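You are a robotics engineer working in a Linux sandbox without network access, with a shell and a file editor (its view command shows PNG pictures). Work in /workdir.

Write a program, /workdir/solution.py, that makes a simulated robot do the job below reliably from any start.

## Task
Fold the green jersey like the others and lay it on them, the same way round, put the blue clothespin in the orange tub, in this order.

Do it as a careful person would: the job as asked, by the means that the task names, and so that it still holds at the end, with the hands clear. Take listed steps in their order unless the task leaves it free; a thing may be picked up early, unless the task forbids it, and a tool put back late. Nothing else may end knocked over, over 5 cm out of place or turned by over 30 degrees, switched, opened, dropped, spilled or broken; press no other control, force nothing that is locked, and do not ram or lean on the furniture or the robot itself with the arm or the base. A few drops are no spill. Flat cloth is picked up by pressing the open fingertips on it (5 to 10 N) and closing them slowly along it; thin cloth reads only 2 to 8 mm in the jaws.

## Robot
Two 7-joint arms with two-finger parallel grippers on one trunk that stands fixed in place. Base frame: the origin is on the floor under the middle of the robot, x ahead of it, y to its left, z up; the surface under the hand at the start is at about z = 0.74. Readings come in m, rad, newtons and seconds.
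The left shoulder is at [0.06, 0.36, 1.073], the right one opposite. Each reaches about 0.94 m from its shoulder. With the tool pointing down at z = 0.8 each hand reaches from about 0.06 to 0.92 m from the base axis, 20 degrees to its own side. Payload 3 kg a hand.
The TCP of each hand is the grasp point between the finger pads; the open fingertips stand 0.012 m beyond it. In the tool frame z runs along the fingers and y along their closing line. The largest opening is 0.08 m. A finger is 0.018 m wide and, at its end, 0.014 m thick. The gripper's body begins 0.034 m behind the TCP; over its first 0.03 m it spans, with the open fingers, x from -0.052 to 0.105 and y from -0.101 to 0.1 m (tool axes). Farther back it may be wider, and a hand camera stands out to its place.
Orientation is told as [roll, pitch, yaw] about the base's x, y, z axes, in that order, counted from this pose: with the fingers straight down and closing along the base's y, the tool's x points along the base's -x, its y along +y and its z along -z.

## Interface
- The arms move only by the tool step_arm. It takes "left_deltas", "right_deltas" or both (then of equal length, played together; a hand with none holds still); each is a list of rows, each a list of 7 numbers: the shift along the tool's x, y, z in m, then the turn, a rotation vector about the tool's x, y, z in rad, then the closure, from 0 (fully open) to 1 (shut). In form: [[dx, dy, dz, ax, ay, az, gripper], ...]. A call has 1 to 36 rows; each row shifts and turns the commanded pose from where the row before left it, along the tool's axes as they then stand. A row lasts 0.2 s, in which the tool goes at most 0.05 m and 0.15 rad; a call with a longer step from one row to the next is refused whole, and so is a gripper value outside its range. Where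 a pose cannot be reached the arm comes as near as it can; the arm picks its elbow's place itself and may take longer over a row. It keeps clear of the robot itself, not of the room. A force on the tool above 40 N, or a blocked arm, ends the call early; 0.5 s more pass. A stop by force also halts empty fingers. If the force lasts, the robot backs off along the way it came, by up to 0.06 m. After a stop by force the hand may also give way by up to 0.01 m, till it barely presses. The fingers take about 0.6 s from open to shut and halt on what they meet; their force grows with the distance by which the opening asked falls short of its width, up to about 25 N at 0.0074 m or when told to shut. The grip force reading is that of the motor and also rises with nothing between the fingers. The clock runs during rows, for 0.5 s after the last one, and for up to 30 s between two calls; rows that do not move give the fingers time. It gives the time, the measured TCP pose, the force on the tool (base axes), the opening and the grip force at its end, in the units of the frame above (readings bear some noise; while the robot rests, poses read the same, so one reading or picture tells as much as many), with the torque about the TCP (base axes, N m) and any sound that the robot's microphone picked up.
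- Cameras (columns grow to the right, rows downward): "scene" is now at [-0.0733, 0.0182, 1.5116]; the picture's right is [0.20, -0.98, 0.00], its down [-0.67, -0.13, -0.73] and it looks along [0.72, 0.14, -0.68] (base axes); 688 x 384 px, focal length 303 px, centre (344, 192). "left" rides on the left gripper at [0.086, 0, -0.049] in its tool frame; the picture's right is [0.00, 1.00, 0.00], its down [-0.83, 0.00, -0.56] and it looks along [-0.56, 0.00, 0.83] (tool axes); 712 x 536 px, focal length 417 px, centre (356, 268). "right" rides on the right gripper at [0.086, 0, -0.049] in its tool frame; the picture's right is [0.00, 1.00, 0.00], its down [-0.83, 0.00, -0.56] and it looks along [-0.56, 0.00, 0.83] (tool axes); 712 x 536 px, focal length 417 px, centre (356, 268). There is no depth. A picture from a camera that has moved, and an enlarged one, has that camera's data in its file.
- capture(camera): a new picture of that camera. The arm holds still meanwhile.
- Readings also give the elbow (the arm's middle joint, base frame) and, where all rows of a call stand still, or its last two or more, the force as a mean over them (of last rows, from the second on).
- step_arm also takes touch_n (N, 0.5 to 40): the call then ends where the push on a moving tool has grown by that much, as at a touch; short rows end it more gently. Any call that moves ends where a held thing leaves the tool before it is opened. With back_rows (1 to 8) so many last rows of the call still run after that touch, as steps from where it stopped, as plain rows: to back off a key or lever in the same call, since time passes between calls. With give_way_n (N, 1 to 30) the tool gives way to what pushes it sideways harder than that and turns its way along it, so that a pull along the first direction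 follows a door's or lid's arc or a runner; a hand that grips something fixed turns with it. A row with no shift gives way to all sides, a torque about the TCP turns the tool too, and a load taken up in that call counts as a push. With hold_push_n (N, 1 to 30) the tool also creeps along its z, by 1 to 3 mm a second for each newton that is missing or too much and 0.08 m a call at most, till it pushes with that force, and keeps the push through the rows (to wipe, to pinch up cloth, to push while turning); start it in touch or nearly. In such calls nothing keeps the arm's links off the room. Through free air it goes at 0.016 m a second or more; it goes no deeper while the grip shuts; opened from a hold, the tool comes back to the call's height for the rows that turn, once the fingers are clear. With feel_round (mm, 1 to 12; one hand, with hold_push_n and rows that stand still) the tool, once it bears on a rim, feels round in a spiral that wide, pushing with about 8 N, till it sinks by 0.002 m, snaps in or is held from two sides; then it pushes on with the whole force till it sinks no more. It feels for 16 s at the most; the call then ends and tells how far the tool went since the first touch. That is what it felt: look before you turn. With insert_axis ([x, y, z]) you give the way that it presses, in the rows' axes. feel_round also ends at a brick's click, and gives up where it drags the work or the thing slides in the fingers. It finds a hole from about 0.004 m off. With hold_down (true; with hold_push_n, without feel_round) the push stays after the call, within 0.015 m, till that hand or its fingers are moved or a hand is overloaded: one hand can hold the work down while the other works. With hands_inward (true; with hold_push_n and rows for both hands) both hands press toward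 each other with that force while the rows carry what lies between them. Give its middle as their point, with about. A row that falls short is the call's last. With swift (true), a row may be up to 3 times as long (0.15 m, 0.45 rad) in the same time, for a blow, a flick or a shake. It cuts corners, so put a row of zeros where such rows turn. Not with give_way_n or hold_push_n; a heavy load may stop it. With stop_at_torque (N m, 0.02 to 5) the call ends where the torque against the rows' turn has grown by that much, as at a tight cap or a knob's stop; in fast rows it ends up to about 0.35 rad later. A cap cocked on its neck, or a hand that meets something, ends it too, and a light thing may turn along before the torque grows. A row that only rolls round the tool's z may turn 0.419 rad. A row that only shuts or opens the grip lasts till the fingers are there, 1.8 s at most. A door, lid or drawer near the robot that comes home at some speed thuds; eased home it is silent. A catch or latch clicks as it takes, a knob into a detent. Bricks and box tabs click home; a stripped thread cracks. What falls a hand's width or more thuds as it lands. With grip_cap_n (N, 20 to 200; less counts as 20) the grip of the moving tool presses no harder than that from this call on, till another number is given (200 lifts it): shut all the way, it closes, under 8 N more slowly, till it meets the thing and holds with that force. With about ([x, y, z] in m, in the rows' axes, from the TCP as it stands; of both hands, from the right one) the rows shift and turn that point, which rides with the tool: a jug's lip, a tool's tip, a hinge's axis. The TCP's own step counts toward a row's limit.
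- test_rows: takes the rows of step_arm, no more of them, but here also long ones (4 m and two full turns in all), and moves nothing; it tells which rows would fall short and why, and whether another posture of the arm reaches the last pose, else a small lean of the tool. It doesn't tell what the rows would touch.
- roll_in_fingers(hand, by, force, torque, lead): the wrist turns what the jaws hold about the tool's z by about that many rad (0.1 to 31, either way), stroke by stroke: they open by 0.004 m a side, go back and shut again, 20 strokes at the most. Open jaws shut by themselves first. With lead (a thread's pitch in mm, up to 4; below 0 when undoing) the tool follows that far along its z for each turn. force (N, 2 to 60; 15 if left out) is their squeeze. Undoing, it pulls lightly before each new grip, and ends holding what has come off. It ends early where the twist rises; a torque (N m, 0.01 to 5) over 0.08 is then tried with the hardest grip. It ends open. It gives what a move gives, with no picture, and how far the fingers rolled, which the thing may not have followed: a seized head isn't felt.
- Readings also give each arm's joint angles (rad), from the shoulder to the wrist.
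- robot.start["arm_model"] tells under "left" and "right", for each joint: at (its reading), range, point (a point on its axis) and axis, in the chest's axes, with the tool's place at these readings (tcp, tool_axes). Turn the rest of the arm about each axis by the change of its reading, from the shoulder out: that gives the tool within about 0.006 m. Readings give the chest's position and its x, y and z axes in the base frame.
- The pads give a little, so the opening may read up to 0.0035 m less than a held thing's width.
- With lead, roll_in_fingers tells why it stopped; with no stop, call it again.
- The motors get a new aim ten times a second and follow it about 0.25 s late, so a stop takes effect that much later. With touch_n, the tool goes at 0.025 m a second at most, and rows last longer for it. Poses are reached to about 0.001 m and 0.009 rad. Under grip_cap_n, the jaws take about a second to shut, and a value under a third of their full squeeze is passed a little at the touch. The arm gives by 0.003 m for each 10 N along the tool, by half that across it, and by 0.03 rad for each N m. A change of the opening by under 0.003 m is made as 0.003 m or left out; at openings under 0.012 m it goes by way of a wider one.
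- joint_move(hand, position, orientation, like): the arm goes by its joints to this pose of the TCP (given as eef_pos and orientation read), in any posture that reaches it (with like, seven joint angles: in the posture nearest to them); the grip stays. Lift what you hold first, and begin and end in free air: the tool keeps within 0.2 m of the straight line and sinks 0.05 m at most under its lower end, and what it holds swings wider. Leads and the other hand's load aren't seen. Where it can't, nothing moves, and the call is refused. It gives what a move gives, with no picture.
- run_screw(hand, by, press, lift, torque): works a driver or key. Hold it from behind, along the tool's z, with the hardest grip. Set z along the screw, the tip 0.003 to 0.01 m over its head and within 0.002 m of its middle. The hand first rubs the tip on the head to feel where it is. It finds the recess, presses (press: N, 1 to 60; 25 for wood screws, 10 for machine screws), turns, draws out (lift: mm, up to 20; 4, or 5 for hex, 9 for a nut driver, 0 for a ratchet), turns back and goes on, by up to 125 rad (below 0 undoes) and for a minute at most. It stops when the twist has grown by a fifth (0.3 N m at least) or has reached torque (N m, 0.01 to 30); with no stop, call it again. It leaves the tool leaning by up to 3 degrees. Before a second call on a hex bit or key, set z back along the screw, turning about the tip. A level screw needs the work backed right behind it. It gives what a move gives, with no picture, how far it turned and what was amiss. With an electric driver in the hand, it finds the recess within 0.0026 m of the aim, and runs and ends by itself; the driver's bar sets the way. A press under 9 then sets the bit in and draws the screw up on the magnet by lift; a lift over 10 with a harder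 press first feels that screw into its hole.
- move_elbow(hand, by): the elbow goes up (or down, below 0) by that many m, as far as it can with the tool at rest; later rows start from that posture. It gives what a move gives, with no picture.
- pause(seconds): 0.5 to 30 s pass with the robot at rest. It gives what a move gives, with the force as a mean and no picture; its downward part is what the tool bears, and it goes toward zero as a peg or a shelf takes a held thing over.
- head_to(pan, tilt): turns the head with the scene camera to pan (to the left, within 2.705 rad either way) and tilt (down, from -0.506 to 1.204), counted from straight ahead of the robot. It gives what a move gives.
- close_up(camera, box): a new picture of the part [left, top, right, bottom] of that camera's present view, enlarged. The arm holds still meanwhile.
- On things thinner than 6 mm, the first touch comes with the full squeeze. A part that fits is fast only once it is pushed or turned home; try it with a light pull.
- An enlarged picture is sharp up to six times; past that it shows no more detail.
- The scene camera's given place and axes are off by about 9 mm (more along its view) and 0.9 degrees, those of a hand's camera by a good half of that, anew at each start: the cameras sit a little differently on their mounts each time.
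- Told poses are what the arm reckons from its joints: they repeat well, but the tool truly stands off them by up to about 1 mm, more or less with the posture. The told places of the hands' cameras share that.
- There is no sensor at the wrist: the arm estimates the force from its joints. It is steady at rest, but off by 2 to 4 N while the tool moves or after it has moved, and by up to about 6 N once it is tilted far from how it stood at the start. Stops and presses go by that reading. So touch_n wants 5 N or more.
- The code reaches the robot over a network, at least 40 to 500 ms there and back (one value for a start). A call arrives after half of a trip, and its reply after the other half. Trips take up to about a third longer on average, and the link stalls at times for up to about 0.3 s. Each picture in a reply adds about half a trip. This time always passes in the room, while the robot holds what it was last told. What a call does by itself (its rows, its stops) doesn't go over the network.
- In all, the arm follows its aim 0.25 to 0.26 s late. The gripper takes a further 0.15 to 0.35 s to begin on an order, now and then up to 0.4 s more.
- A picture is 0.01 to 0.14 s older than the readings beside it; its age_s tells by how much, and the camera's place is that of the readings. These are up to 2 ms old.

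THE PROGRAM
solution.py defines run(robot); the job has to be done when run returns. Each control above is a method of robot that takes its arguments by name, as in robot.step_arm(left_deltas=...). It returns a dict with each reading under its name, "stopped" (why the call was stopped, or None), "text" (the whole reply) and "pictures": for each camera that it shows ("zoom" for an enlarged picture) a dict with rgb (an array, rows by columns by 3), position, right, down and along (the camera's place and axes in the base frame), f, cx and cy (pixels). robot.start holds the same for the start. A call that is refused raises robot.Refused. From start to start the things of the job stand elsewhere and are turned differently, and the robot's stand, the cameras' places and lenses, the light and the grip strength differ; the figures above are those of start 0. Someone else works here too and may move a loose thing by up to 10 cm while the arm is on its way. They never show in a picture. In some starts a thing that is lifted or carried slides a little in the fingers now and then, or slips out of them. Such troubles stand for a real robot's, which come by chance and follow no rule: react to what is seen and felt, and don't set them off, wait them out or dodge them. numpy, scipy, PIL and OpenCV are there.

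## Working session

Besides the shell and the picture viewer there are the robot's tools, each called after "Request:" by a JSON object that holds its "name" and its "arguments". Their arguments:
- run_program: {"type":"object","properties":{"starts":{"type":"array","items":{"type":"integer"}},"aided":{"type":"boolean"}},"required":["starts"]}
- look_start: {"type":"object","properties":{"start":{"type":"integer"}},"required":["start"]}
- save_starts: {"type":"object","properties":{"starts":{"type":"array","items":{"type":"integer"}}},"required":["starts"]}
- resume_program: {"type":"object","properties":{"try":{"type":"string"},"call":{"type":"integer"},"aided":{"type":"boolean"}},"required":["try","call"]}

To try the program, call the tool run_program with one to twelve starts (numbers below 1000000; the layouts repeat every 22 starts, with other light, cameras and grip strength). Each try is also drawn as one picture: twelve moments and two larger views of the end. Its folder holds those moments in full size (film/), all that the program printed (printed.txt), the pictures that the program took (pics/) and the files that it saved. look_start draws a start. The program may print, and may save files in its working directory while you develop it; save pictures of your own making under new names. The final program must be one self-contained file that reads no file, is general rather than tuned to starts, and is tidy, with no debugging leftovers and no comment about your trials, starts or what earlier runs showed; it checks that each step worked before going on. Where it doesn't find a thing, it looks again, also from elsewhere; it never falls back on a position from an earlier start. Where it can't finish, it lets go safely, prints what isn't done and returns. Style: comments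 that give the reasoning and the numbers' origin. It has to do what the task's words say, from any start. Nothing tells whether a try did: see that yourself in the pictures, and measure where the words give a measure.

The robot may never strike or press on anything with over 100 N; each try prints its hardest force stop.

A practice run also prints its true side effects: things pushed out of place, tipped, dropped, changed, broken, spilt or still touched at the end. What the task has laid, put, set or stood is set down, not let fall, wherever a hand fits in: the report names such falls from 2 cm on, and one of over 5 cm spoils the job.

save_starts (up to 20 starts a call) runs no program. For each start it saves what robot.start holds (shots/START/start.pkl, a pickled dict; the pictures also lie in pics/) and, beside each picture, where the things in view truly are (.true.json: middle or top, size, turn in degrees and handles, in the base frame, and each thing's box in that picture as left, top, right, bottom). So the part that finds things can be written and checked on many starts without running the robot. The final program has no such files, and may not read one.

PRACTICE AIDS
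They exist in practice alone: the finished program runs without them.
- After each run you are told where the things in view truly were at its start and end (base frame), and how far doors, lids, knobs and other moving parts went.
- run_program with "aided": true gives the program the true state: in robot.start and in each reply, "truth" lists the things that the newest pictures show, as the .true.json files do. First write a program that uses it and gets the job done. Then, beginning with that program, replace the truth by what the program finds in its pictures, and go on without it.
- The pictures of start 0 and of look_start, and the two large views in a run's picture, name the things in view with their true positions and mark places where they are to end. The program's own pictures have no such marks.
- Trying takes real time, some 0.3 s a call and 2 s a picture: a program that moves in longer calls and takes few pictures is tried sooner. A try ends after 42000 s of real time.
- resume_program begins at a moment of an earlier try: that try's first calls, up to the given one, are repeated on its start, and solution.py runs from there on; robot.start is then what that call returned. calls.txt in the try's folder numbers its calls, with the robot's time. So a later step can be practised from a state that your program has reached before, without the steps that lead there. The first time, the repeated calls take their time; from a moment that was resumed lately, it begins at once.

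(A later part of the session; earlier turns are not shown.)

```bash
cd /workdir && cat src/c_dev.py src/g_dev.py; cat make.sh; cat tools/sum.sh; cat tools/ed.py; cat tools/fake.py; ls runs | tail -15
```

```text
# ============================================================================ development only
import os, time, traceback, re
LOG = open('log.txt', 'w')
def log(*a):
    print(*[np.round(x, 3).tolist() if isinstance(x, (np.ndarray, float, np.floating)) else x for x in a], file=LOG, flush=True)
Frame.__repr__ = lambda s: f'F({s.origin[0]:.3f},{s.origin[1]:.3f} {s.yaw:.1f}' + ('' if s.size is None else f' {s.size[0]:.3f}x{s.size[1]:.3f}') + ')'
class Spy:
    def __init__(s, r): s.r, s.start, s.Refused, s.n, s.truth = r, r.start, r.Refused, 0, {}; s.note(r.start)
    def note(s, r):
        for t in r.get('truth') or []: s.truth[t['name']] = t
    def __getattr__(s, name):
        def call(**k):
            t = time.time(); s.n += 1; r = getattr(s.r, name)(**k); s.note(r)
            who = [f.name for f in traceback.extract_stack() if f.name not in ('call', 'move', 'run', '<module>', 'wrapped', 'picture', '<lambda>', '<listcomp>')][-2:]
            msg = f'#{s.n} {"/".join(who)} {name if name != "step_arm" else ""} {k.get("camera", "")} real {time.time() - t:.0f} t {r.get("t")}'
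            if name == 'step_arm':
                for h in HANDS:
                    if h + '_deltas' in k: msg += f' | {h[0]} n{len(k[h + "_deltas"])} {r[h + "_eef_pos"]} F{r[h + "_force"]} gap {r[h + "_finger_gap"]} q{np.round(r[h + "_joint angles"], 1).tolist()}'
                extra = [l[:230] for l in r['text'].split('\n') if l and not l.startswith(('t:', 'left_', 'right_', 'chest', 'head', 'left joints', 'right joints'))]
                if r['stopped'] or extra: msg += f' !! {r["stopped"]} {extra}'
            log(msg); return r
        return call
def spied(owner, name, show=lambda r: r):
    f = getattr(owner, name) if owner else globals()[name]
    def wrapped(*a, **k):
        r = f(*a, **k); log('  ', name, show(r)); return r
    setattr(owner, name, wrapped) if owner else globals().__setitem__(name, wrapped)
for n in ('find_pile', 'find_thing', 'match', 'squared'): spied(None, n)
spied(None, 'table_edge', lambda r: r and round(r, 3))
spied(Job, 'parking'); spied(Job, 'hem_under_hands', lambda r: np.array(r))
spied(Job, 'strip', lambda r: (r[0], [np.round(crossings(r[1], 1, v), 3).tolist() for v in (0.03, 0.24, 0.42)], round(r[1][:, 1].max(), 3)))
_low = Job.lowest_corner
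def _lowest(self):
    r = _low(self); J = self.robot.truth.get('green soccer jersey')
    log('   lowest', r[0], 'breadth', r[1], 'true', min(J['own_corners'], key=lambda c: c[2]) if J else None); return r
Job.lowest_corner = _lowest
_cloth = Job.cloth; COUNT = [0]
def _save(self, pictures, z=TABLE + 0.005):
    img = redraw(pictures[0], np.ascontiguousarray(pictures[0]['rgb']), z)
    if len(pictures) == 2:
        c = int((MAP_CORNER[1] - (pictures[0]['position'][1] + pictures[1]['position'][1]) / 2) / CELL)
        img[:, c:] = redraw(pictures[1], np.ascontiguousarray(pictures[1]['rgb']), z)[:, c:]
    who = [f.name for f in traceback.extract_stack() if f.name not in ('_save', 'from_above', 'wrapped')][-1]
    COUNT[0] += 1
    try: r = _cloth(self, pictures, z); y = (r[0][:, 1].min() + r[0][:, 1].max()) / 2
    except Setback: r = None; y = 0
    c = int(np.clip((MAP_CORNER[1] - y) / CELL - 150, 0, 700))
    cv2.imwrite(f'top{COUNT[0]:02d}_{who}.png', img[60:320, c:c + 300, ::-1])
    J = self.robot.truth.get('green soccer jersey')
    if J: log('   J', {k: J[k] for k in ('own_corners', 'neck', 'top_z', 'lies_open')})
    if r is None: raise Setback('the jersey is not where it should be')
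    return r
Job.cloth = _save
_init = Setback.__init__
def _said(self, *a): log('SETBACK', *a); Exception.__init__(self, *a)
Setback.__init__ = _said
START = int(re.findall(r'\d+', os.getcwd())[-1])
_run = run
def run(robot):
    spy = Spy(robot)
    try: _run(spy)
    except Exception: log(traceback.format_exc()); raise
    log('end', {k: (t.get('centre'), t.get('yaw')) for k, t in spy.truth.items() if 'centre' in t})

# ---- extra logs and pictures
ATTEMPTS = 2
_require = require
def require(ok, msg):
    if 'crooked' in msg:
        import sys
        log('FLAWS', msg, np.array(sys._getframe(1).f_locals['flaws']))
    _require(ok, msg)
def snap(self, xy=None):
    xy = (self.arms.at('right')[:2] + self.arms.at('left')[:2]) / 2 if xy is None else xy
    self.robot.head_to(pan=float(np.arctan2(xy[1], xy[0] + 0.07)), tilt=0.68)
    self.arms.picture('scene', [214, 102, 474, 272])
def truth(self, tag):
    T = getattr(self.robot, 'truth', {}); J = T.get('green soccer jersey', {})
    log('PILE', tag, self.pile, [(k[7:11], t['centre'], t['yaw'] + 90) for k, t in T.items() if 'folded' in k], 'green', J.get('centre'), J.get('size'), J.get('top_z'))
def _hanging(self): snap(self, self.pile.origin)
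Job.hanging = _hanging
_folded = Job.folded
def _fold(self, guess, z):
    r = _folded(self, guess, z); laid, o = r
    more = 'out', laid.clearance(o).max(), 'corner', max(distance(o, c).min() for c in laid.corners())
    if z > 0.77: log('LAID', self.pile.local(laid.origin), wrap(laid.yaw - self.pile.yaw), laid.size, self.pile.size, *more); truth(self, 'laid'); snap(self, self.pile.origin)
    else: log('BUNDLE', laid, self.pile.size, *more)
    return r
Job.folded = _fold
_check = Job.check_on_pile
def _more(self):
    self.folded(self.pile, PILE_TOP + 0.012); pile = self.pile; end = pile.size[1] / 2 + 0.012
    for u, v, z, gap in [[(0, 0.02, 0.035, 0.03)], [(0, 0.03, 0.034, OPEN)], [(-0.06, 0.02, 0.036, 0.04), (0.06, 0.02, 0.036, 0.04)]][START % 3]:
        self.arms.wipe('right', pile.world((u, v)), pile.world((u, end)), PILE_TOP + z, posture(pile.yaw), gap)
    _check(self)
Job.check_on_pile = _more
#!/bin/sh
# make.sh [extra files]: solution.py = core (+ development parts)
cd /workdir/src && cat a_base.py b_job.py "$@" > /workdir/solution.py && python3 -m py_compile /workdir/solution.py && wc -l /workdir/solution.py
#!/bin/sh
for d in $(ls -d runs/$1_start* | sort -t t -k3 -n); do s=${d##*start}; echo "== $s L$((s%22)) $(cat $d/printed.txt | head -3 | cut -c1-200)"; grep -h "^PLAN\|^FLAWS\|^BUNDLE\|SETBACK\|SOFT\|^LAID\|^PILE\|^TUG\|crease \|   hold\|!! [^N]\|out of reach\|Traceback\|Error" $d/log.txt | grep -v "force on the tool changed" | sed 's/F\[[^]]*\]//g; s/q\[[^]]*\]//g; s/ends \[[^]]*\]//; s/front [0-9.]*//' | cut -c1-${2:-230}; done
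import re
def sub(path, old, new):
    s = open(path).read(); assert s.count(old) == 1, (s.count(old), old); open(path, 'w').write(s.replace(old, new))
def method(path, name, new):
    s = open(path).read()
    m = re.search(r'^    def %s\(.*?(?=^    def |^    @|^    # -----|^\S)' % name, s, re.S | re.M); assert m, name
    tail = '\n\n' if s[m.end()] != ' ' else '\n'
    open(path, 'w').write(s[:m.start()] + (new.strip('\n') + '\n' + tail if new else '') + s[m.end():])
A, B = '/workdir/src/a_base.py', '/workdir/src/b_job.py'
"""Stand-in robot: perfect kinematics, flat pictures; the jersey's shape is set per stage. usage: fake.py layout..."""
import sys,glob,json,pickle,os,traceback; sys.path.insert(0,'/workdir')
import lib, numpy as np, cv2
from scipy.spatial.transform import Rotation as Rot
src=open('/workdir/src/a_base.py').read()+open('/workdir/src/b_job.py').read()+''.join(open('/workdir/src/'+f).read() for f in os.environ.get('X','').split())
A=np.array
def layout(n,G):
    T={}
    for f in glob.glob(f'/workdir/shots/{n}/pics/*.true.json')+glob.glob(f'/workdir/shots/{n}/*.true.json'):
        t=json.load(open(f)); t=t if isinstance(t,list) else t.get('things',t)
        for x in t: T[x['name']]=x
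    st=pickle.load(open(f'/workdir/shots/{n}/start.pkl','rb'))
    known={3:(.754,-.469,16),8:(.75,-.65,19),10:(.785,-.642,28),11:(.84,-.36,-16),12:(.80,-.632,-2),13:(.843,-.747,-30),14:(.788,-.604,-8),20:(.793,-.696,-14)}
    P=[v for k,v in T.items() if 'folded red' in k]
    if P: pile=(*P[0]['centre'][:2],P[0]['yaw']+90)
    elif n in known: pile=known[n]
    else:
        p=G['find_pile'](st['pictures']['scene']); 
        if p is None:
            o=G['outlines'](G['footprint'](st['pictures']['scene'],'red',0.775))[0]; r=G['rectangle'](o); pile=(*r.origin,G['wrap'](r.yaw,0,90))
        else: pile=(*p.origin,p.yaw)
    return st,T,pile
class Fake:
    class Refused(Exception): pass
    def __init__(s,n,G):
        s.G=G; st,T,pile=layout(n,G); F=G['Frame']; s.start=st
        s.J=A(T['green soccer jersey']['centre'][:2]); s.front=s.J[0]-0.227
        s.pile=F(pile[:2],pile[2],A([.205,.23])); s.tub=F(T['orange tub']['centre'][:2],T['orange tub']['yaw'],A([.1,.125])); s.pin=F(T['blue clothespin']['centre'][:2],T['blue clothespin']['yaw'],A([.018,.076]))
        s.p={h:A(st[h+'_eef_pos']) for h in('left','right')}; s.R={h:lib.rmat(st[h+'_orientation']) for h in s.p}; s.g={h:0.08 for h in s.p}
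        s.kin={h:lib.Kin(st['arm_model'][h]) for h in s.p}; s.q={h:A(st[h+'_joint angles']) for h in s.p}
        s.pan,s.tilt=st['head pan, tilt']; s.held={}; s.t=0; s.hang=False; s.notes=[]; s.green=[s.J+[[-.05,.137],[-.12,0],[-.1,-.11],[.1,-.1],[.11,.04]]]; s.gz=0.75; s.white=[]
    def read(s,**k):
        r={'stopped':None,'text':'','t':s.t}
        for h in s.p:
            r[h+'_eef_pos']=s.p[h].tolist(); r[h+'_orientation']=Rot.from_matrix(s.R[h]@lib.R0).as_euler('xyz').tolist(); r[h+'_finger_gap']=s.g[h]; r[h+'_force']=[0,0,0]
        r.update(k); return r
    def who(s): return '/'.join([f.name for f in traceback.extract_stack() if f.filename=='<string>' and f.name not in('move','run','<lambda>')][-2:])
    def step_arm(s,**k):
        n=0; bad={}
        drag=s.who().endswith('drag_pile') and s.p['right'][2]<0.83 and len(k.get('right_deltas',[]))>3 and abs((s.R['right']@A(k['right_deltas'][0][:3]))[2])<1e-4
        if drag: s.held['right']=s.pile
        hs=[h for h in s.p if h+'_deltas' in k]; assert len({len(k[h+'_deltas']) for h in hs})==1
        n=len(k[hs[0]+'_deltas']); assert 1<=n<=36
        for i in range(n):
            for h in hs:
                r=A(k[h+'_deltas'][i]); assert np.isfinite(r).all() and np.linalg.norm(r[:3])<=0.05 and np.linalg.norm(r[3:6])<=0.15 and 0<=r[6]<=1,r
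                d=s.R[h]@r[:3]; s.p[h]=s.p[h]+d; turn=s.R[h]@lib.rv2m(r[3:6])@s.R[h].T; s.R[h]=Rot.from_matrix(turn@s.R[h]).as_matrix()
                if h in s.held:
                    o=s.held[h]; new=s.p[h][:2]+(turn@np.r_[o.origin+d[:2]-s.p[h][:2],0])[:2]; o.__init__(new,o.yaw+np.degrees(lib.m2rv(turn)[2]),o.size)
                g=0.08*(1-r[6])
                if g<0.001:
                    if s.g[h]>0.02:
                        for o in(s.pin,s.tub):
                            if o.clearance(s.p[h][:2])<0.004 and s.p[h][2]<0.8: s.held[h]=o; break
                    g=0.015 if s.held.get(h) is s.pin else 0.006
                elif not drag: s.held.pop(h,None)
                s.g[h]=g
                if not os.environ.get('NOIK'):
                    s.q[h],e,er,_=s.kin[h].ik(s.p[h],s.R[h],s.q[h],14)
                    if e>0.008 or er>0.05: s.q[h],e,er,_=s.kin[h].ik(s.p[h],s.R[h],s.q[h],40)
                    if (e>0.008 or er>0.05) and e+er/5>bad.get(h,(0,))[0]: bad[h]=(float(round(e+er/5,3)),float(round(e,3)),float(round(er,2)),s.p[h].round(3).tolist(),s.q[h].round(1).tolist(),np.flatnonzero(np.minimum(s.q[h]-s.kin[h].rng[:,0],s.kin[h].rng[:,1]-s.q[h])<0.01).tolist())
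            dd=np.linalg.norm(s.p['left']-s.p['right'])
            if dd<0.16: bad['near']=round(min(dd,bad.get('near',1)),3)
        if os.environ.get("Q"): s.notes.append(s.who()+str({h:(s.p[h].round(2).tolist(),np.degrees(Rot.from_matrix(s.R[h]@lib.R0).as_euler("xyz")).round().tolist(),s.q[h].round(1).tolist()) for h in hs}))
        if bad: s.notes.append(f'{s.who()} {bad}')
        s.t+=0.2*n+0.9; s.by[s.stage]=s.by.get(s.stage,0)+0.2*n+0.9
        if drag: s.held.pop('right')
        if s.who().endswith('press'): return s.read(right_force=[0,0,max(0,(0.793-s.p['right'][2])*2300)])
        return s.read()
    def head_to(s,pan,tilt): s.pan,s.tilt=pan,tilt; s.t+=1; return s.read()
    def cam(s,c):
        if c=='scene':
            R=Rot.from_euler('ZY',[s.pan,s.tilt]).as_matrix(); return dict(position=A([-0.0733,0.0182,1.5116]),right=-R[:,1],down=-R[:,2],along=R[:,0],f=303.,cx=344.,cy=192.),(384,688)
        R=s.R[c]; return dict(position=s.p[c]+R@[0.086,0,-0.049],right=R@[0,1,0],down=R@[-0.826,0,-0.5636],along=R@[-0.5636,0,0.826],f=417.,cx=356.,cy=268.),(536,712)
    def draw(s,pic,shape):
        im=np.full((*shape,3),(150,150,160),np.uint8)
        def poly(P,z,col):
            P=A(P); P=np.c_[P,np.full(len(P),z)] if P.shape[1]==2 else P
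            P=s.G['polyline']([*P,P[0]],0.02); P=P[(P-pic['position'])@pic['along']>0.02]
            if len(P)>2: cv2.fillPoly(im,[np.int32(np.clip(lib.project(pic,P),-5000,5000)*16)],col,shift=4)
        y=s.J[1]; poly([[s.front,y-.64],[s.front+.74,y-.64],[s.front+.74,y+.62],[s.front,y+.62]],0.74,(205,190,160))
        for z in(.745,.755,.765,.776): poly(s.pile.corners(),z,(190,60,60))
        poly(s.pile.world([[-.012,-.115],[.012,-.115],[.02,-.02],[-.02,-.02]]),.776,(240,240,240))
        for z in(.745,.76,.78): poly(s.tub.corners(),z,(220,110,30))
        poly(s.tub.world([[.015,-.038],[.031,-.038],[.031,.038],[.015,.038]]),.756,(220,190,30))
        for z in(.745,.756): poly(s.pin.corners(),z,(30,80,180))
        if s.hang:
            p=s.p['left']; 
            for d in([.04,0,0],[0,.04,0]): poly([p,p+d-A([0,0,.3]),p-[0,0,.55],p-d-A([0,0,.3])],0,(40,140,90))
        else:
            for g in s.green: poly(g,s.gz,(40,140,90))
            for g in s.white: poly(g,s.gz,(240,240,240))
        pic['rgb']=np.uint8(np.clip(im+np.random.default_rng(0).normal(0,2,im.shape),0,255)); s.t+=0.5; return pic
    def capture(s,camera): return {'pictures':{camera:s.draw(*s.cam(camera))}}
    def close_up(s,camera,box):
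        pic,shape=s.cam(camera); k=shape[1]/(box[2]-box[0]); pic['f']*=k; pic['cx']=(pic['cx']-box[0])*k; pic['cy']=(pic['cy']-box[1])*k
        assert box[0]>=0 and box[1]>=0 and box[2]<=shape[1] and box[3]<=shape[0],box
        return {'pictures':{'zoom':s.draw(pic,(int((box[3]-box[1])*k),shape[1]))}}
def go(n):
    G={'START':n}; exec(src,G); f=Fake(n,G); f.by={}; f.stage=''; F=G['Frame']; Job=G['Job']; m=G['mirrored']; jobs=[]
    half=[G[k] for k in('HEM_CORNER','ARMPIT','CUFF_LOW','CUFF_TOP','SEAM','COLLAR')]; full=A(half+[G['NECK']]+[m(p) for p in half[::-1]])
    def hook(name,before=None,after=None):
        if not hasattr(Job,name): return
        g=getattr(Job,name)
        def w(j,*a,**k):
            if not jobs: jobs.append(j)
            old=f.stage; f.stage=name
            if before: before(j)
            r=g(j,*a,**k)
            if after: after(j)
            f.stage=old; return r
        setattr(Job,name,w)
    def setg(P,white=[],z=0.745): f.green=[P]; f.white=white; f.gz=z; f.hang=False
    rel=G['Arms'].release
    def release(a,hands,*r,**k):
        if f.stage=='take_tip' and 'left' not in hands: f.green=[f.green[0]+[0,0.2]]
        return rel(a,hands,*r,**k)
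    G['Arms'].release=release
    for name in('survey','clear_table','spread','return_tub','pin_into_tub','fold_far_side','fold_in_half'): hook(name)
    hook('take_tip',after=lambda j:setattr(f,'hang',True))
    def diag(j):
        mid=np.clip(-0.04,j.hem+0.235,j.hem+0.27); fr=F((0,0),42); fr=F(A([j.front-.075,mid-0.27])-fr.world(G['HEM_CORNER']),42); setg(fr.world(full))
    hook('take_diagonal',after=diag)
    hook('flat_jersey',before=lambda j:setg(F((max(.845,j.front+.31)-.165,j.hem),90).world(full),[F((.68,j.hem),90).world([[-.04,.15],[.04,.15],[.04,.3],[-.04,.3]])]))
    hook('fold_near_side',before=lambda j:setg(F((max(.86,j.front+.32)-.105,j.hem),90).world([[.105,0],[.105,.455],G['COLLAR'],G['NECK']]+[m(p) for p in half[::-1]])))
    hook('strip',before=lambda j:setg(F((j.front+.012+.105,min(j.hem,-0.122)),90).world([[.105,0],[.105,.455],G['COLLAR'],G['NECK'],m(G['COLLAR']),[-.105,.455],[-.105,0]])))
    hook('hem_under_hands',before=lambda j:setg(f.green[0]+[0,max(0.1,-0.10-j.hem)]))
    hook('fold_in_half',after=lambda j:setg(F((j.front+.118,max(min(j.hem,-.122)+.1,-.10)+.118),-90,A([.21,.235])).corners(),[F((j.front+.118,max(min(j.hem,-.122)+.1,-.10)+.118),-90).world([[-.012,-.117],[.012,-.117],[.02,-.02],[-.02,-.02]])],0.752))
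    hook('lay_on_pile'); hook('drag_pile',after=lambda j:j.laid and setg(F(f.pile.origin+[0.005,0.005],f.pile.yaw+3,f.pile.size).corners(),[],0.793))
    hook('check_on_pile',before=lambda j:setg(F(f.pile.origin+[0.005,0.005],f.pile.yaw+3,f.pile.size).corners(),[f.pile.world([[-.012,-.115],[.012,-.115],[.02,-.02],[-.02,-.02]])],0.793))
    home=f.tub.origin.copy(); hook('spread',before=lambda j:print('   parked tub',home,f.tub.origin.round(3),'pin',f.pin.origin.round(3)))
    try: G['run'](f)
    except Exception: traceback.print_exc()
    j=jobs[0]
    print(f'== {n} t {f.t:.0f} hem {j.hem:.3f} front {j.front:.3f} ends {np.round(j.ends,2)} pile {j.pile.origin.round(3)} {j.pile.yaw:.0f} tub off {np.linalg.norm(f.tub.origin-home):.3f} pin {f.tub.local(f.pin.origin).round(3)}')
    if os.environ.get('T'): print({k:round(v) for k,v in f.by.items()})
    for x in f.notes: print('    ',x)
if __name__=='__main__':
    from multiprocessing import Pool
    import io,contextlib
    def cap(n):
        b=io.StringIO()
        with contextlib.redirect_stdout(b),contextlib.redirect_stderr(b):
            try: go(n)
            except Exception: traceback.print_exc()
        return b.getvalue()
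    with Pool(os.cpu_count()) as P:
        for r in P.imap(cap,[int(a) for a in sys.argv[1:]] or range(22)): print(r,end='')
021_start319
021_start321
021_start323
022_start330
022_start333
022_start335
022_start337
022_start340
022_start341
022_start342
022_start343
022_start344
022_start347
022_start348
022_start350
```

```bash
cd /workdir && tools/sum.sh 022 260 | grep -v "^PILE" | cut -c1-250 | head -120
```

```text
== 330 L0 
FLAWS the first side fold is crooked [0.018, 0.012, -0.0]
FLAWS the second side fold is crooked [-0.006, -0.004, 0.002, 0.006, 0.016]
BUNDLE F(0.631,0.091 -92.7 0.206x0.237) [0.202, 0.229] out 0.004 corner 0.009
LAID [0.006, 0.008] -0.831 [0.204, 0.232] [0.202, 0.23] out 0.008 corner 0.018
LAID [0.005, 0.008] -1.18 [0.205, 0.232] [0.202, 0.23] out 0.009 corner 0.018
LAID [0.003, 0.001] 2.59 [0.207, 0.229] [0.202, 0.23] out 0.008 corner 0.016
== 333 L3 
FLAWS the first side fold is crooked [0.012, 0.011, -0.015]
FLAWS the second side fold is crooked [0.008, -0.006, -0.002, 0.004, 0.013]
BUNDLE F(0.638,0.012 -101.2 0.223x0.241) [0.208, 0.234] out 0.006 corner 0.008
LAID [0.004, -0.007] -1.627 [0.228, 0.246] [0.208, 0.234] out 0.004 corner 0.021
LAID [0.003, -0.007] -1.976 [0.228, 0.246] [0.208, 0.234] out 0.003 corner 0.019
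LAID [-0.006, -0.009] 0.249 [0.224, 0.241] [0.208, 0.234] out 0.004 corner 0.017
== 335 L5 Attempt 1 at the fold: the second side fold is crooked.
Attempt 2 at the fold: the shoulder was not found.
Not done: fold the jersey and lay it on the pile (the jersey did not come out neat).
FLAWS the first side fold is crooked [-0.018, 0.018, 0.016]
FLAWS the second side fold is crooked [0.044, -0.006, -0.014, -0.02, 0.022]
SETBACK the second side fold is crooked
SETBACK the shoulder was not found
SETBACK the jersey did not come out neat
== 337 L7 
FLAWS the first side fold is crooked [0.014, 0.01, -0.002]
FLAWS the second side fold is crooked [-0.005, 0.003, 0.003, 0.01, 0.01]
BUNDLE F(0.631,0.022 -89.3 0.219x0.238) [0.205, 0.23] out 0.004 corner 0.011
LAID [0.007, -0.005] -0.549 [0.22, 0.238] [0.205, 0.231] out 0.006 corner 0.014
LAID [0.007, -0.004] -0.549 [0.22, 0.239] [0.205, 0.231] out 0.006 corner 0.015
LAID [-0.007, -0.002] -1.275 [0.22, 0.236] [0.205, 0.231] out 0.008 corner 0.018
== 340 L10 Attempt 1 at the fold: the left hand fell short of its aim.
Attempt 2 at the fold: the right hand fell short of its aim.
Not done: fold the jersey and lay it on the pile (the jersey did not come out neat).
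FLAWS the first side fold is crooked [0.008, 0.012, -0.007]
FLAWS the second side fold is crooked [0.005, 0.005, 0.007, 0.004, 0.011]
BUNDLE F(0.640,0.029 -91.3 0.225x0.237) [0.207, 0.233] out 0.004 corner 0.015
#110 take_bundle/pinch   real 246 t 235.3 | l n3 [0.7294, -0.0615, 0.7618]  gap 0.0211  | r n3 [0.5513, -0.0589, 0.7623]  gap 0.0201  !! stopped in row 2 (right hand): the held thing left the tool; the commanded pose is now the measured one ['stopped
#113 take_bundle/pinch   real 266 t 241.8 | l n3 [0.7259, -0.0594, 0.7627]  gap 0.0171  | r n3 [0.5542, -0.0557, 0.7624]  gap 0.0223  !! stopped in row 2 (right hand): the held thing left the tool; the commanded pose is now the measured one ['stopped
#115 take_bundle/pinch   real 75 t 249.6 | l n5 [0.7255, -0.0585, 0.8104]  gap 0.08  | r n5 [0.5563, -0.0542, 0.804]  gap 0.08  !! None ['left hand out of reach, approached as far as the arm can: row 1 (row 1: the arm would meet the other arm; short 
SETBACK the left hand fell short of its aim
#116 lay_aside/release   real 67 t 251.0 | l n3 [0.7248, -0.0585, 0.8392]  gap 0.045  | r n3 [0.5565, -0.0546, 0.8217]  gap 0.045  !! None ['right hand out of reach, approached as far as the arm can: row 2 (row 2: the arm would meet the other arm; sh
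SETBACK the left hand fell short of its aim
#118 let_go/release   real 3 t 253.7 | r n3 [0.5566, -0.0545, 0.8652]  gap 0.045  !! None ['right hand out of reach, approached as far as the arm can: row 3 (row 3: the arm would meet the other arm; short by 0.016 m and 0.0 rad)']
#119 return_pile/drag_pile   real 4 t 254.9 | r n11 [0.5566, -0.0543, 0.8653]  gap 0.052  !! None ['right hand out of reach, approached as far as the arm can: row 1 (row 1: the arm would meet the other arm; short by 0.046 m and 0.14 rad)']
SETBACK the right hand fell short of its aim
#120 lay_aside/release   real 5 t 256.8 | l n3 [0.7258, -0.0586, 0.9594]  gap 0.045  | r n3 [0.5563, -0.0544, 0.9217]  gap 0.045  !! None ['right hand out of reach, approached as far as the arm can: row 3 (row 3: the arm would meet the other arm; sho
SETBACK the jersey did not come out neat
== 341 L11 
FLAWS the first side fold is crooked [-0.006, 0.015, 0.006]
FLAWS the second side fold is crooked [0.011, -0.003, 0.005, 0.0, 0.014]
BUNDLE F(0.660,0.031 -89.3 0.234x0.225) [0.197, 0.221] out 0.007 corner 0.014
LAID [0.005, 0.01] -2.353 [0.229, 0.219] [0.196, 0.221] out 0.01 corner 0.025
LAID [0.005, 0.01] -1.818 [0.23, 0.22] [0.196, 0.221] out 0.005 corner 0.025
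LAID [0.001, 0.007] -0.616 [0.231, 0.217] [0.196, 0.221] out 0.009 corner 0.023
SETBACK the pin came down on the rim
== 342 L12 
FLAWS the first side fold is crooked [-0.002, 0.013, 0.013]
FLAWS the second side fold is crooked [0.014, 0.002, -0.004, -0.002, 0.015]
BUNDLE F(0.630,0.029 -87.3 0.215x0.232) [0.2, 0.223] out 0.009 corner 0.009
LAID [0.011, -0.002] 1.608 [0.212, 0.23] [0.2, 0.225] out 0.01 corner 0.014
LAID [0.01, -0.001] 1.608 [0.212, 0.23] [0.2, 0.225] out 0.01 corner 0.014
LAID [-0.001, -0.002] 3.13 [0.21, 0.234] [0.2, 0.225] out 0.011 corner 0.017
== 343 L13 Attempt 1 at the fold: the jersey is not folded to the size of the others.
Attempt 2 at the fold: the jersey does not hang from the hand.
Not done: fold the jersey and lay it on the pile (the jersey did not come out neat).
FLAWS the first side fold is crooked [0.004, 0.011, 0.002]
FLAWS the second side fold is crooked [0.009, -0.003, -0.001, 0.006, 0.012]
BUNDLE F(0.631,0.037 -93.4 0.203x0.234) [0.199, 0.194] out 0.005 corner 0.008
SETBACK the jersey is not folded to the size of the others
SETBACK the jersey does not hang from the hand
SETBACK the jersey did not come out neat
== 344 L14 Attempt 1 at the fold: the left hand fell short of its aim.
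Attempt 2 at the fold: the jersey does not hang from the hand.
Not done: fold the jersey and lay it on the pile (the jersey did not come out neat).
FLAWS the first side fold is crooked [-0.018, 0.005, -0.013]
FLAWS the second side fold is crooked [0.001, 0.006, 0.0, -0.012, 0.005]
#103 fold_in_half/through   real 146 t 227.2 | l n10 [0.7682, -0.0483, 0.7793]  gap 0.0039  | r n10 [0.5914, -0.0419, 0.7757]  gap 0.0039  !! None ['left hand out of reach, approached as far as the arm can: row 10 (row 10: the arm would meet the othe
#104 fold_in_half/release   real 56 t 228.9 | l n5 [0.7677, -0.0797, 0.7809]  gap 0.03  | r n5 [0.5886, -0.0965, 0.7772]  gap 0.03  !! None ['left hand out of reach, approached as far as the arm can: row 3 (row 3: the arm would meet the other arm; sh
SETBACK the left hand fell short of its aim
#106 lay_aside/rest   real 4 t 231.9 | l n25 [0.7572, -0.0594, 0.9302]  gap 0.045  | r n25 [0.5891, -0.0978, 0.919]  gap 0.045  !! None ['right hand out of reach, approached as far as the arm can: row 3 (row 3: the arm would meet the other arm; short
SETBACK the left hand fell short of its aim
SETBACK the jersey does not hang from the hand
SETBACK the jersey did not come out neat
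== 347 L17 
FLAWS the first side fold is crooked [0.016, 0.012, -0.008]
FLAWS the second side fold is crooked [0.004, -0.009, -0.0, 0.006, 0.011]
BUNDLE F(0.637,0.084 -92.0 0.218x0.241) [0.209, 0.235] out 0.004 corner 0.009
LAID [0.006, -0.001] 1.226 [0.216, 0.241] [0.208, 0.235] out 0.005 corner 0.021
LAID [0.005, -0.0] 1.501 [0.216, 0.241] [0.208, 0.235] out 0.006 corner 0.02
LAID [0.005, -0.01] 7.817 [0.219, 0.237] [0.208, 0.235] out 0.008 corner 0.019
== 348 L18 Attempt 1 at the fold: the jersey is not folded to the size of the others.
Attempt 2 at the fold: the jersey was not taken by a tip.
Not done: fold the jersey and lay it on the pile (the jersey did not come out neat).
FLAWS the first side fold is crooked [-0.002, 0.011, -0.02]
FLAWS the second side fold is crooked [-0.0, 0.0, 0.01, -0.008, 0.008]
BUNDLE F(0.645,0.024 -93.4 0.237x0.241) [0.209, 0.234] out 0.007 corner 0.019
#135 take_bundle/pinch   real 162 t 301.3 | l n3 [0.7355, -0.0703, 0.7612]  gap 0.0202  | r n3 [0.546, -0.0588, 0.7622]  gap 0.0202  !! stopped in row 2 (right hand): the held thing left the tool; the commanded pose is now the measured one ['stopped 
#138 take_bundle/pinch   real 151 t 308.3 | l n3 [0.7317, -0.0679, 0.762]  gap 0.0248  | r n3 [0.5491, -0.0554, 0.7623]  gap 0.0245  !! stopped in row 2 (left hand): the held thing left the tool; the commanded pose is now the measured one ['stopped i
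LAID [-0.003, 0.075] -5.691 [0.238, 0.196] [0.208, 0.234] out 0.005 corner 0.032
LAID [-0.002, 0.076] -6.67 [0.237, 0.197] [0.208, 0.234] out 0.005 corner 0.033
SETBACK the jersey is not folded to the size of the others
SETBACK the jersey was not taken by a tip
SETBACK the jersey did not come out neat
== 350 L20 Attempt 1 at the fold: the shoulder is out of reach.
Attempt 2 at the fold: the shoulder was not found.
Not done: fold the jersey and lay it on the pile (the jersey did not come out neat).
SETBACK the shoulder is out of reach
SETBACK the shoulder was not found
SETBACK the jersey did not come out neat
```

```bash
cd /workdir && ls runs/022_start335 runs/022_start350 runs/022_start348; cat tools/mont.py | head -30; grep -h "^PILE" runs/022_start*/log.txt | sed 's/.*green/green/' | awk 'NR%3==0'; grep -h "lowest" runs/022_start{335,350,348,343,344}/log.txt | grep breadth | cut -c1-150
```

```text
runs/022_start335:
calls.txt
film
film.png
log.txt
pics
printed.txt
solution.py
top01_take_tip.png
top02_take_tip.png
top03_spread.png
top04_flat_jersey.png
top05_fold_near_side.png
top06_strip.png
top07_take_tip.png
top08_take_tip.png
top09_spread.png

runs/022_start348:
calls.txt
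film
film.png
log.txt
pics
printed.txt
solution.py
top01_take_tip.png
top02_take_tip.png
top03_spread.png
top04_flat_jersey.png
top05_flat_jersey.png
top06_flat_jersey.png
top07_fold_near_side.png
top08_strip.png
top09_folded.png
top10_folded.png
top11_folded.png
top12_take_tip.png
top13_take_tip.png

runs/022_start350:
calls.txt
film
film.png
log.txt
pics
printed.txt
solution.py
top01_take_tip.png
top02_take_tip.png
top03_take_tip.png
top04_spread.png
top05_take_tip.png
top06_take_tip.png
top07_spread.png
import sys,cv2,numpy as np
def mont(ims,cols,out,scale=1.0,labels=None):
    L=[]
    for i,im in enumerate(ims):
        if isinstance(im,str):
            lab=im[-28:]; im=cv2.imread(im)
        else: lab=''
        if labels: lab=labels[i]
        if im.ndim==2: im=cv2.cvtColor(im,cv2.COLOR_GRAY2BGR)
        im=cv2.resize(im,None,fx=scale,fy=scale,interpolation=cv2.INTER_AREA)
        cv2.putText(im,str(lab),(3,14),0,0.45,(0,0,0),3);cv2.putText(im,str(lab),(3,14),0,0.45,(0,255,255),1)
        L.append(im)
    h=max(i.shape[0] for i in L);w=max(i.shape[1] for i in L)
    rows=(len(L)+cols-1)//cols
    M=np.zeros((rows*h,cols*w,3),np.uint8)
    for i,im in enumerate(L):
        M[i//cols*h:i//cols*h+im.shape[0],i%cols*w:i%cols*w+im.shape[1]]=im
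    cv2.imwrite(out,M)
if __name__=='__main__':
    mont(sys.argv[4:],int(sys.argv[2]),sys.argv[1],float(sys.argv[3]))
green [0.785, -0.268, 0.794] None 0.814
green [0.745, -0.488, 0.793] None 0.814
green [0.68, -0.508, 0.794] None 0.823
green [0.842, -0.365, 0.793] None 0.816
green [0.769, -0.639, 0.793] None 0.816
green [0.742, -0.327, 0.793] None 0.813
   lowest [0.64, -0.015, 0.932] breadth 0.045 true [0.651, -0.013, 0.931]
   lowest [0.641, -0.01, 0.933] breadth 0.044 true [0.646, -0.006, 0.932]
   lowest [0.628, -0.005, 0.929] breadth 0.043 true [0.652, -0.004, 0.928]
   lowest [0.645, -0.01, 0.929] breadth 0.043 true [0.646, -0.008, 0.929]
   lowest [0.688, -0.009, 0.963] breadth 0.056 true [0.686, -0.037, 0.966]
   lowest [0.646, -0.025, 0.952] breadth 0.05 true [0.641, -0.03, 0.956]
   lowest [0.64, -0.026, 0.953] breadth 0.037 true [0.643, -0.032, 0.956]
   lowest [0.643, -0.013, 0.97] breadth 0.043 true [0.644, -0.009, 0.963]
   lowest [0.645, -0.014, 0.969] breadth 0.043 true [0.645, -0.009, 0.963]
   lowest [0.591, -0.022, 0.989] breadth 0.051 true [0.572, -0.022, 0.981]
   lowest [0.585, 0.07, 0.976] breadth 0.071 true [0.578, 0.075, 0.971]
   lowest [0.591, 0.064, 0.975] breadth 0.069 true [0.572, 0.069, 0.971]
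   lowest [0.641, -0.002, 0.947] breadth 0.045 true [0.639, -0.001, 0.943]
   lowest [0.63, 0.028, 0.936] breadth 0.039 true [0.634, 0.025, 0.934]
   lowest [0.631, 0.03, 0.941] breadth 0.048 true [0.634, 0.027, 0.934]
   lowest [0.666, -0.033, 1.04] breadth 0.04 true [0.662, -0.06, 1.019]
   lowest [0.671, -0.04, 1.028] breadth 0.038 true [0.662, -0.066, 1.02]
   lowest [0.616, 0.012, 0.959] breadth 0.041 true [0.626, 0.014, 0.956]
   lowest [0.627, 0.005, 0.955] breadth 0.043 true [0.628, 0.008, 0.956]
   lowest [0.633, -0.001, 0.945] breadth 0.04 true [0.628, -0.002, 0.937]
   lowest [0.624, 0.003, 0.945] breadth 0.043 true [0.632, 0.002, 0.937]
```

```bash
cd /workdir && R=runs/022_start; python3 tools/mont.py view/a.png 4 1.2 ${R}335/top03_spread.png ${R}335/top06_strip.png ${R}335/top08_take_tip.png ${R}335/top09_spread.png ${R}350/top04_spread.png ${R}350/top05_take_tip.png ${R}350/top06_take_tip.png ${R}350/top07_spread.png ${R}348/top04_flat_jersey.png ${R}348/top06_flat_jersey.png ${R}348/top12_take_tip.png ${R}348/top13_take_tip.png
```

```text
(no output)
```

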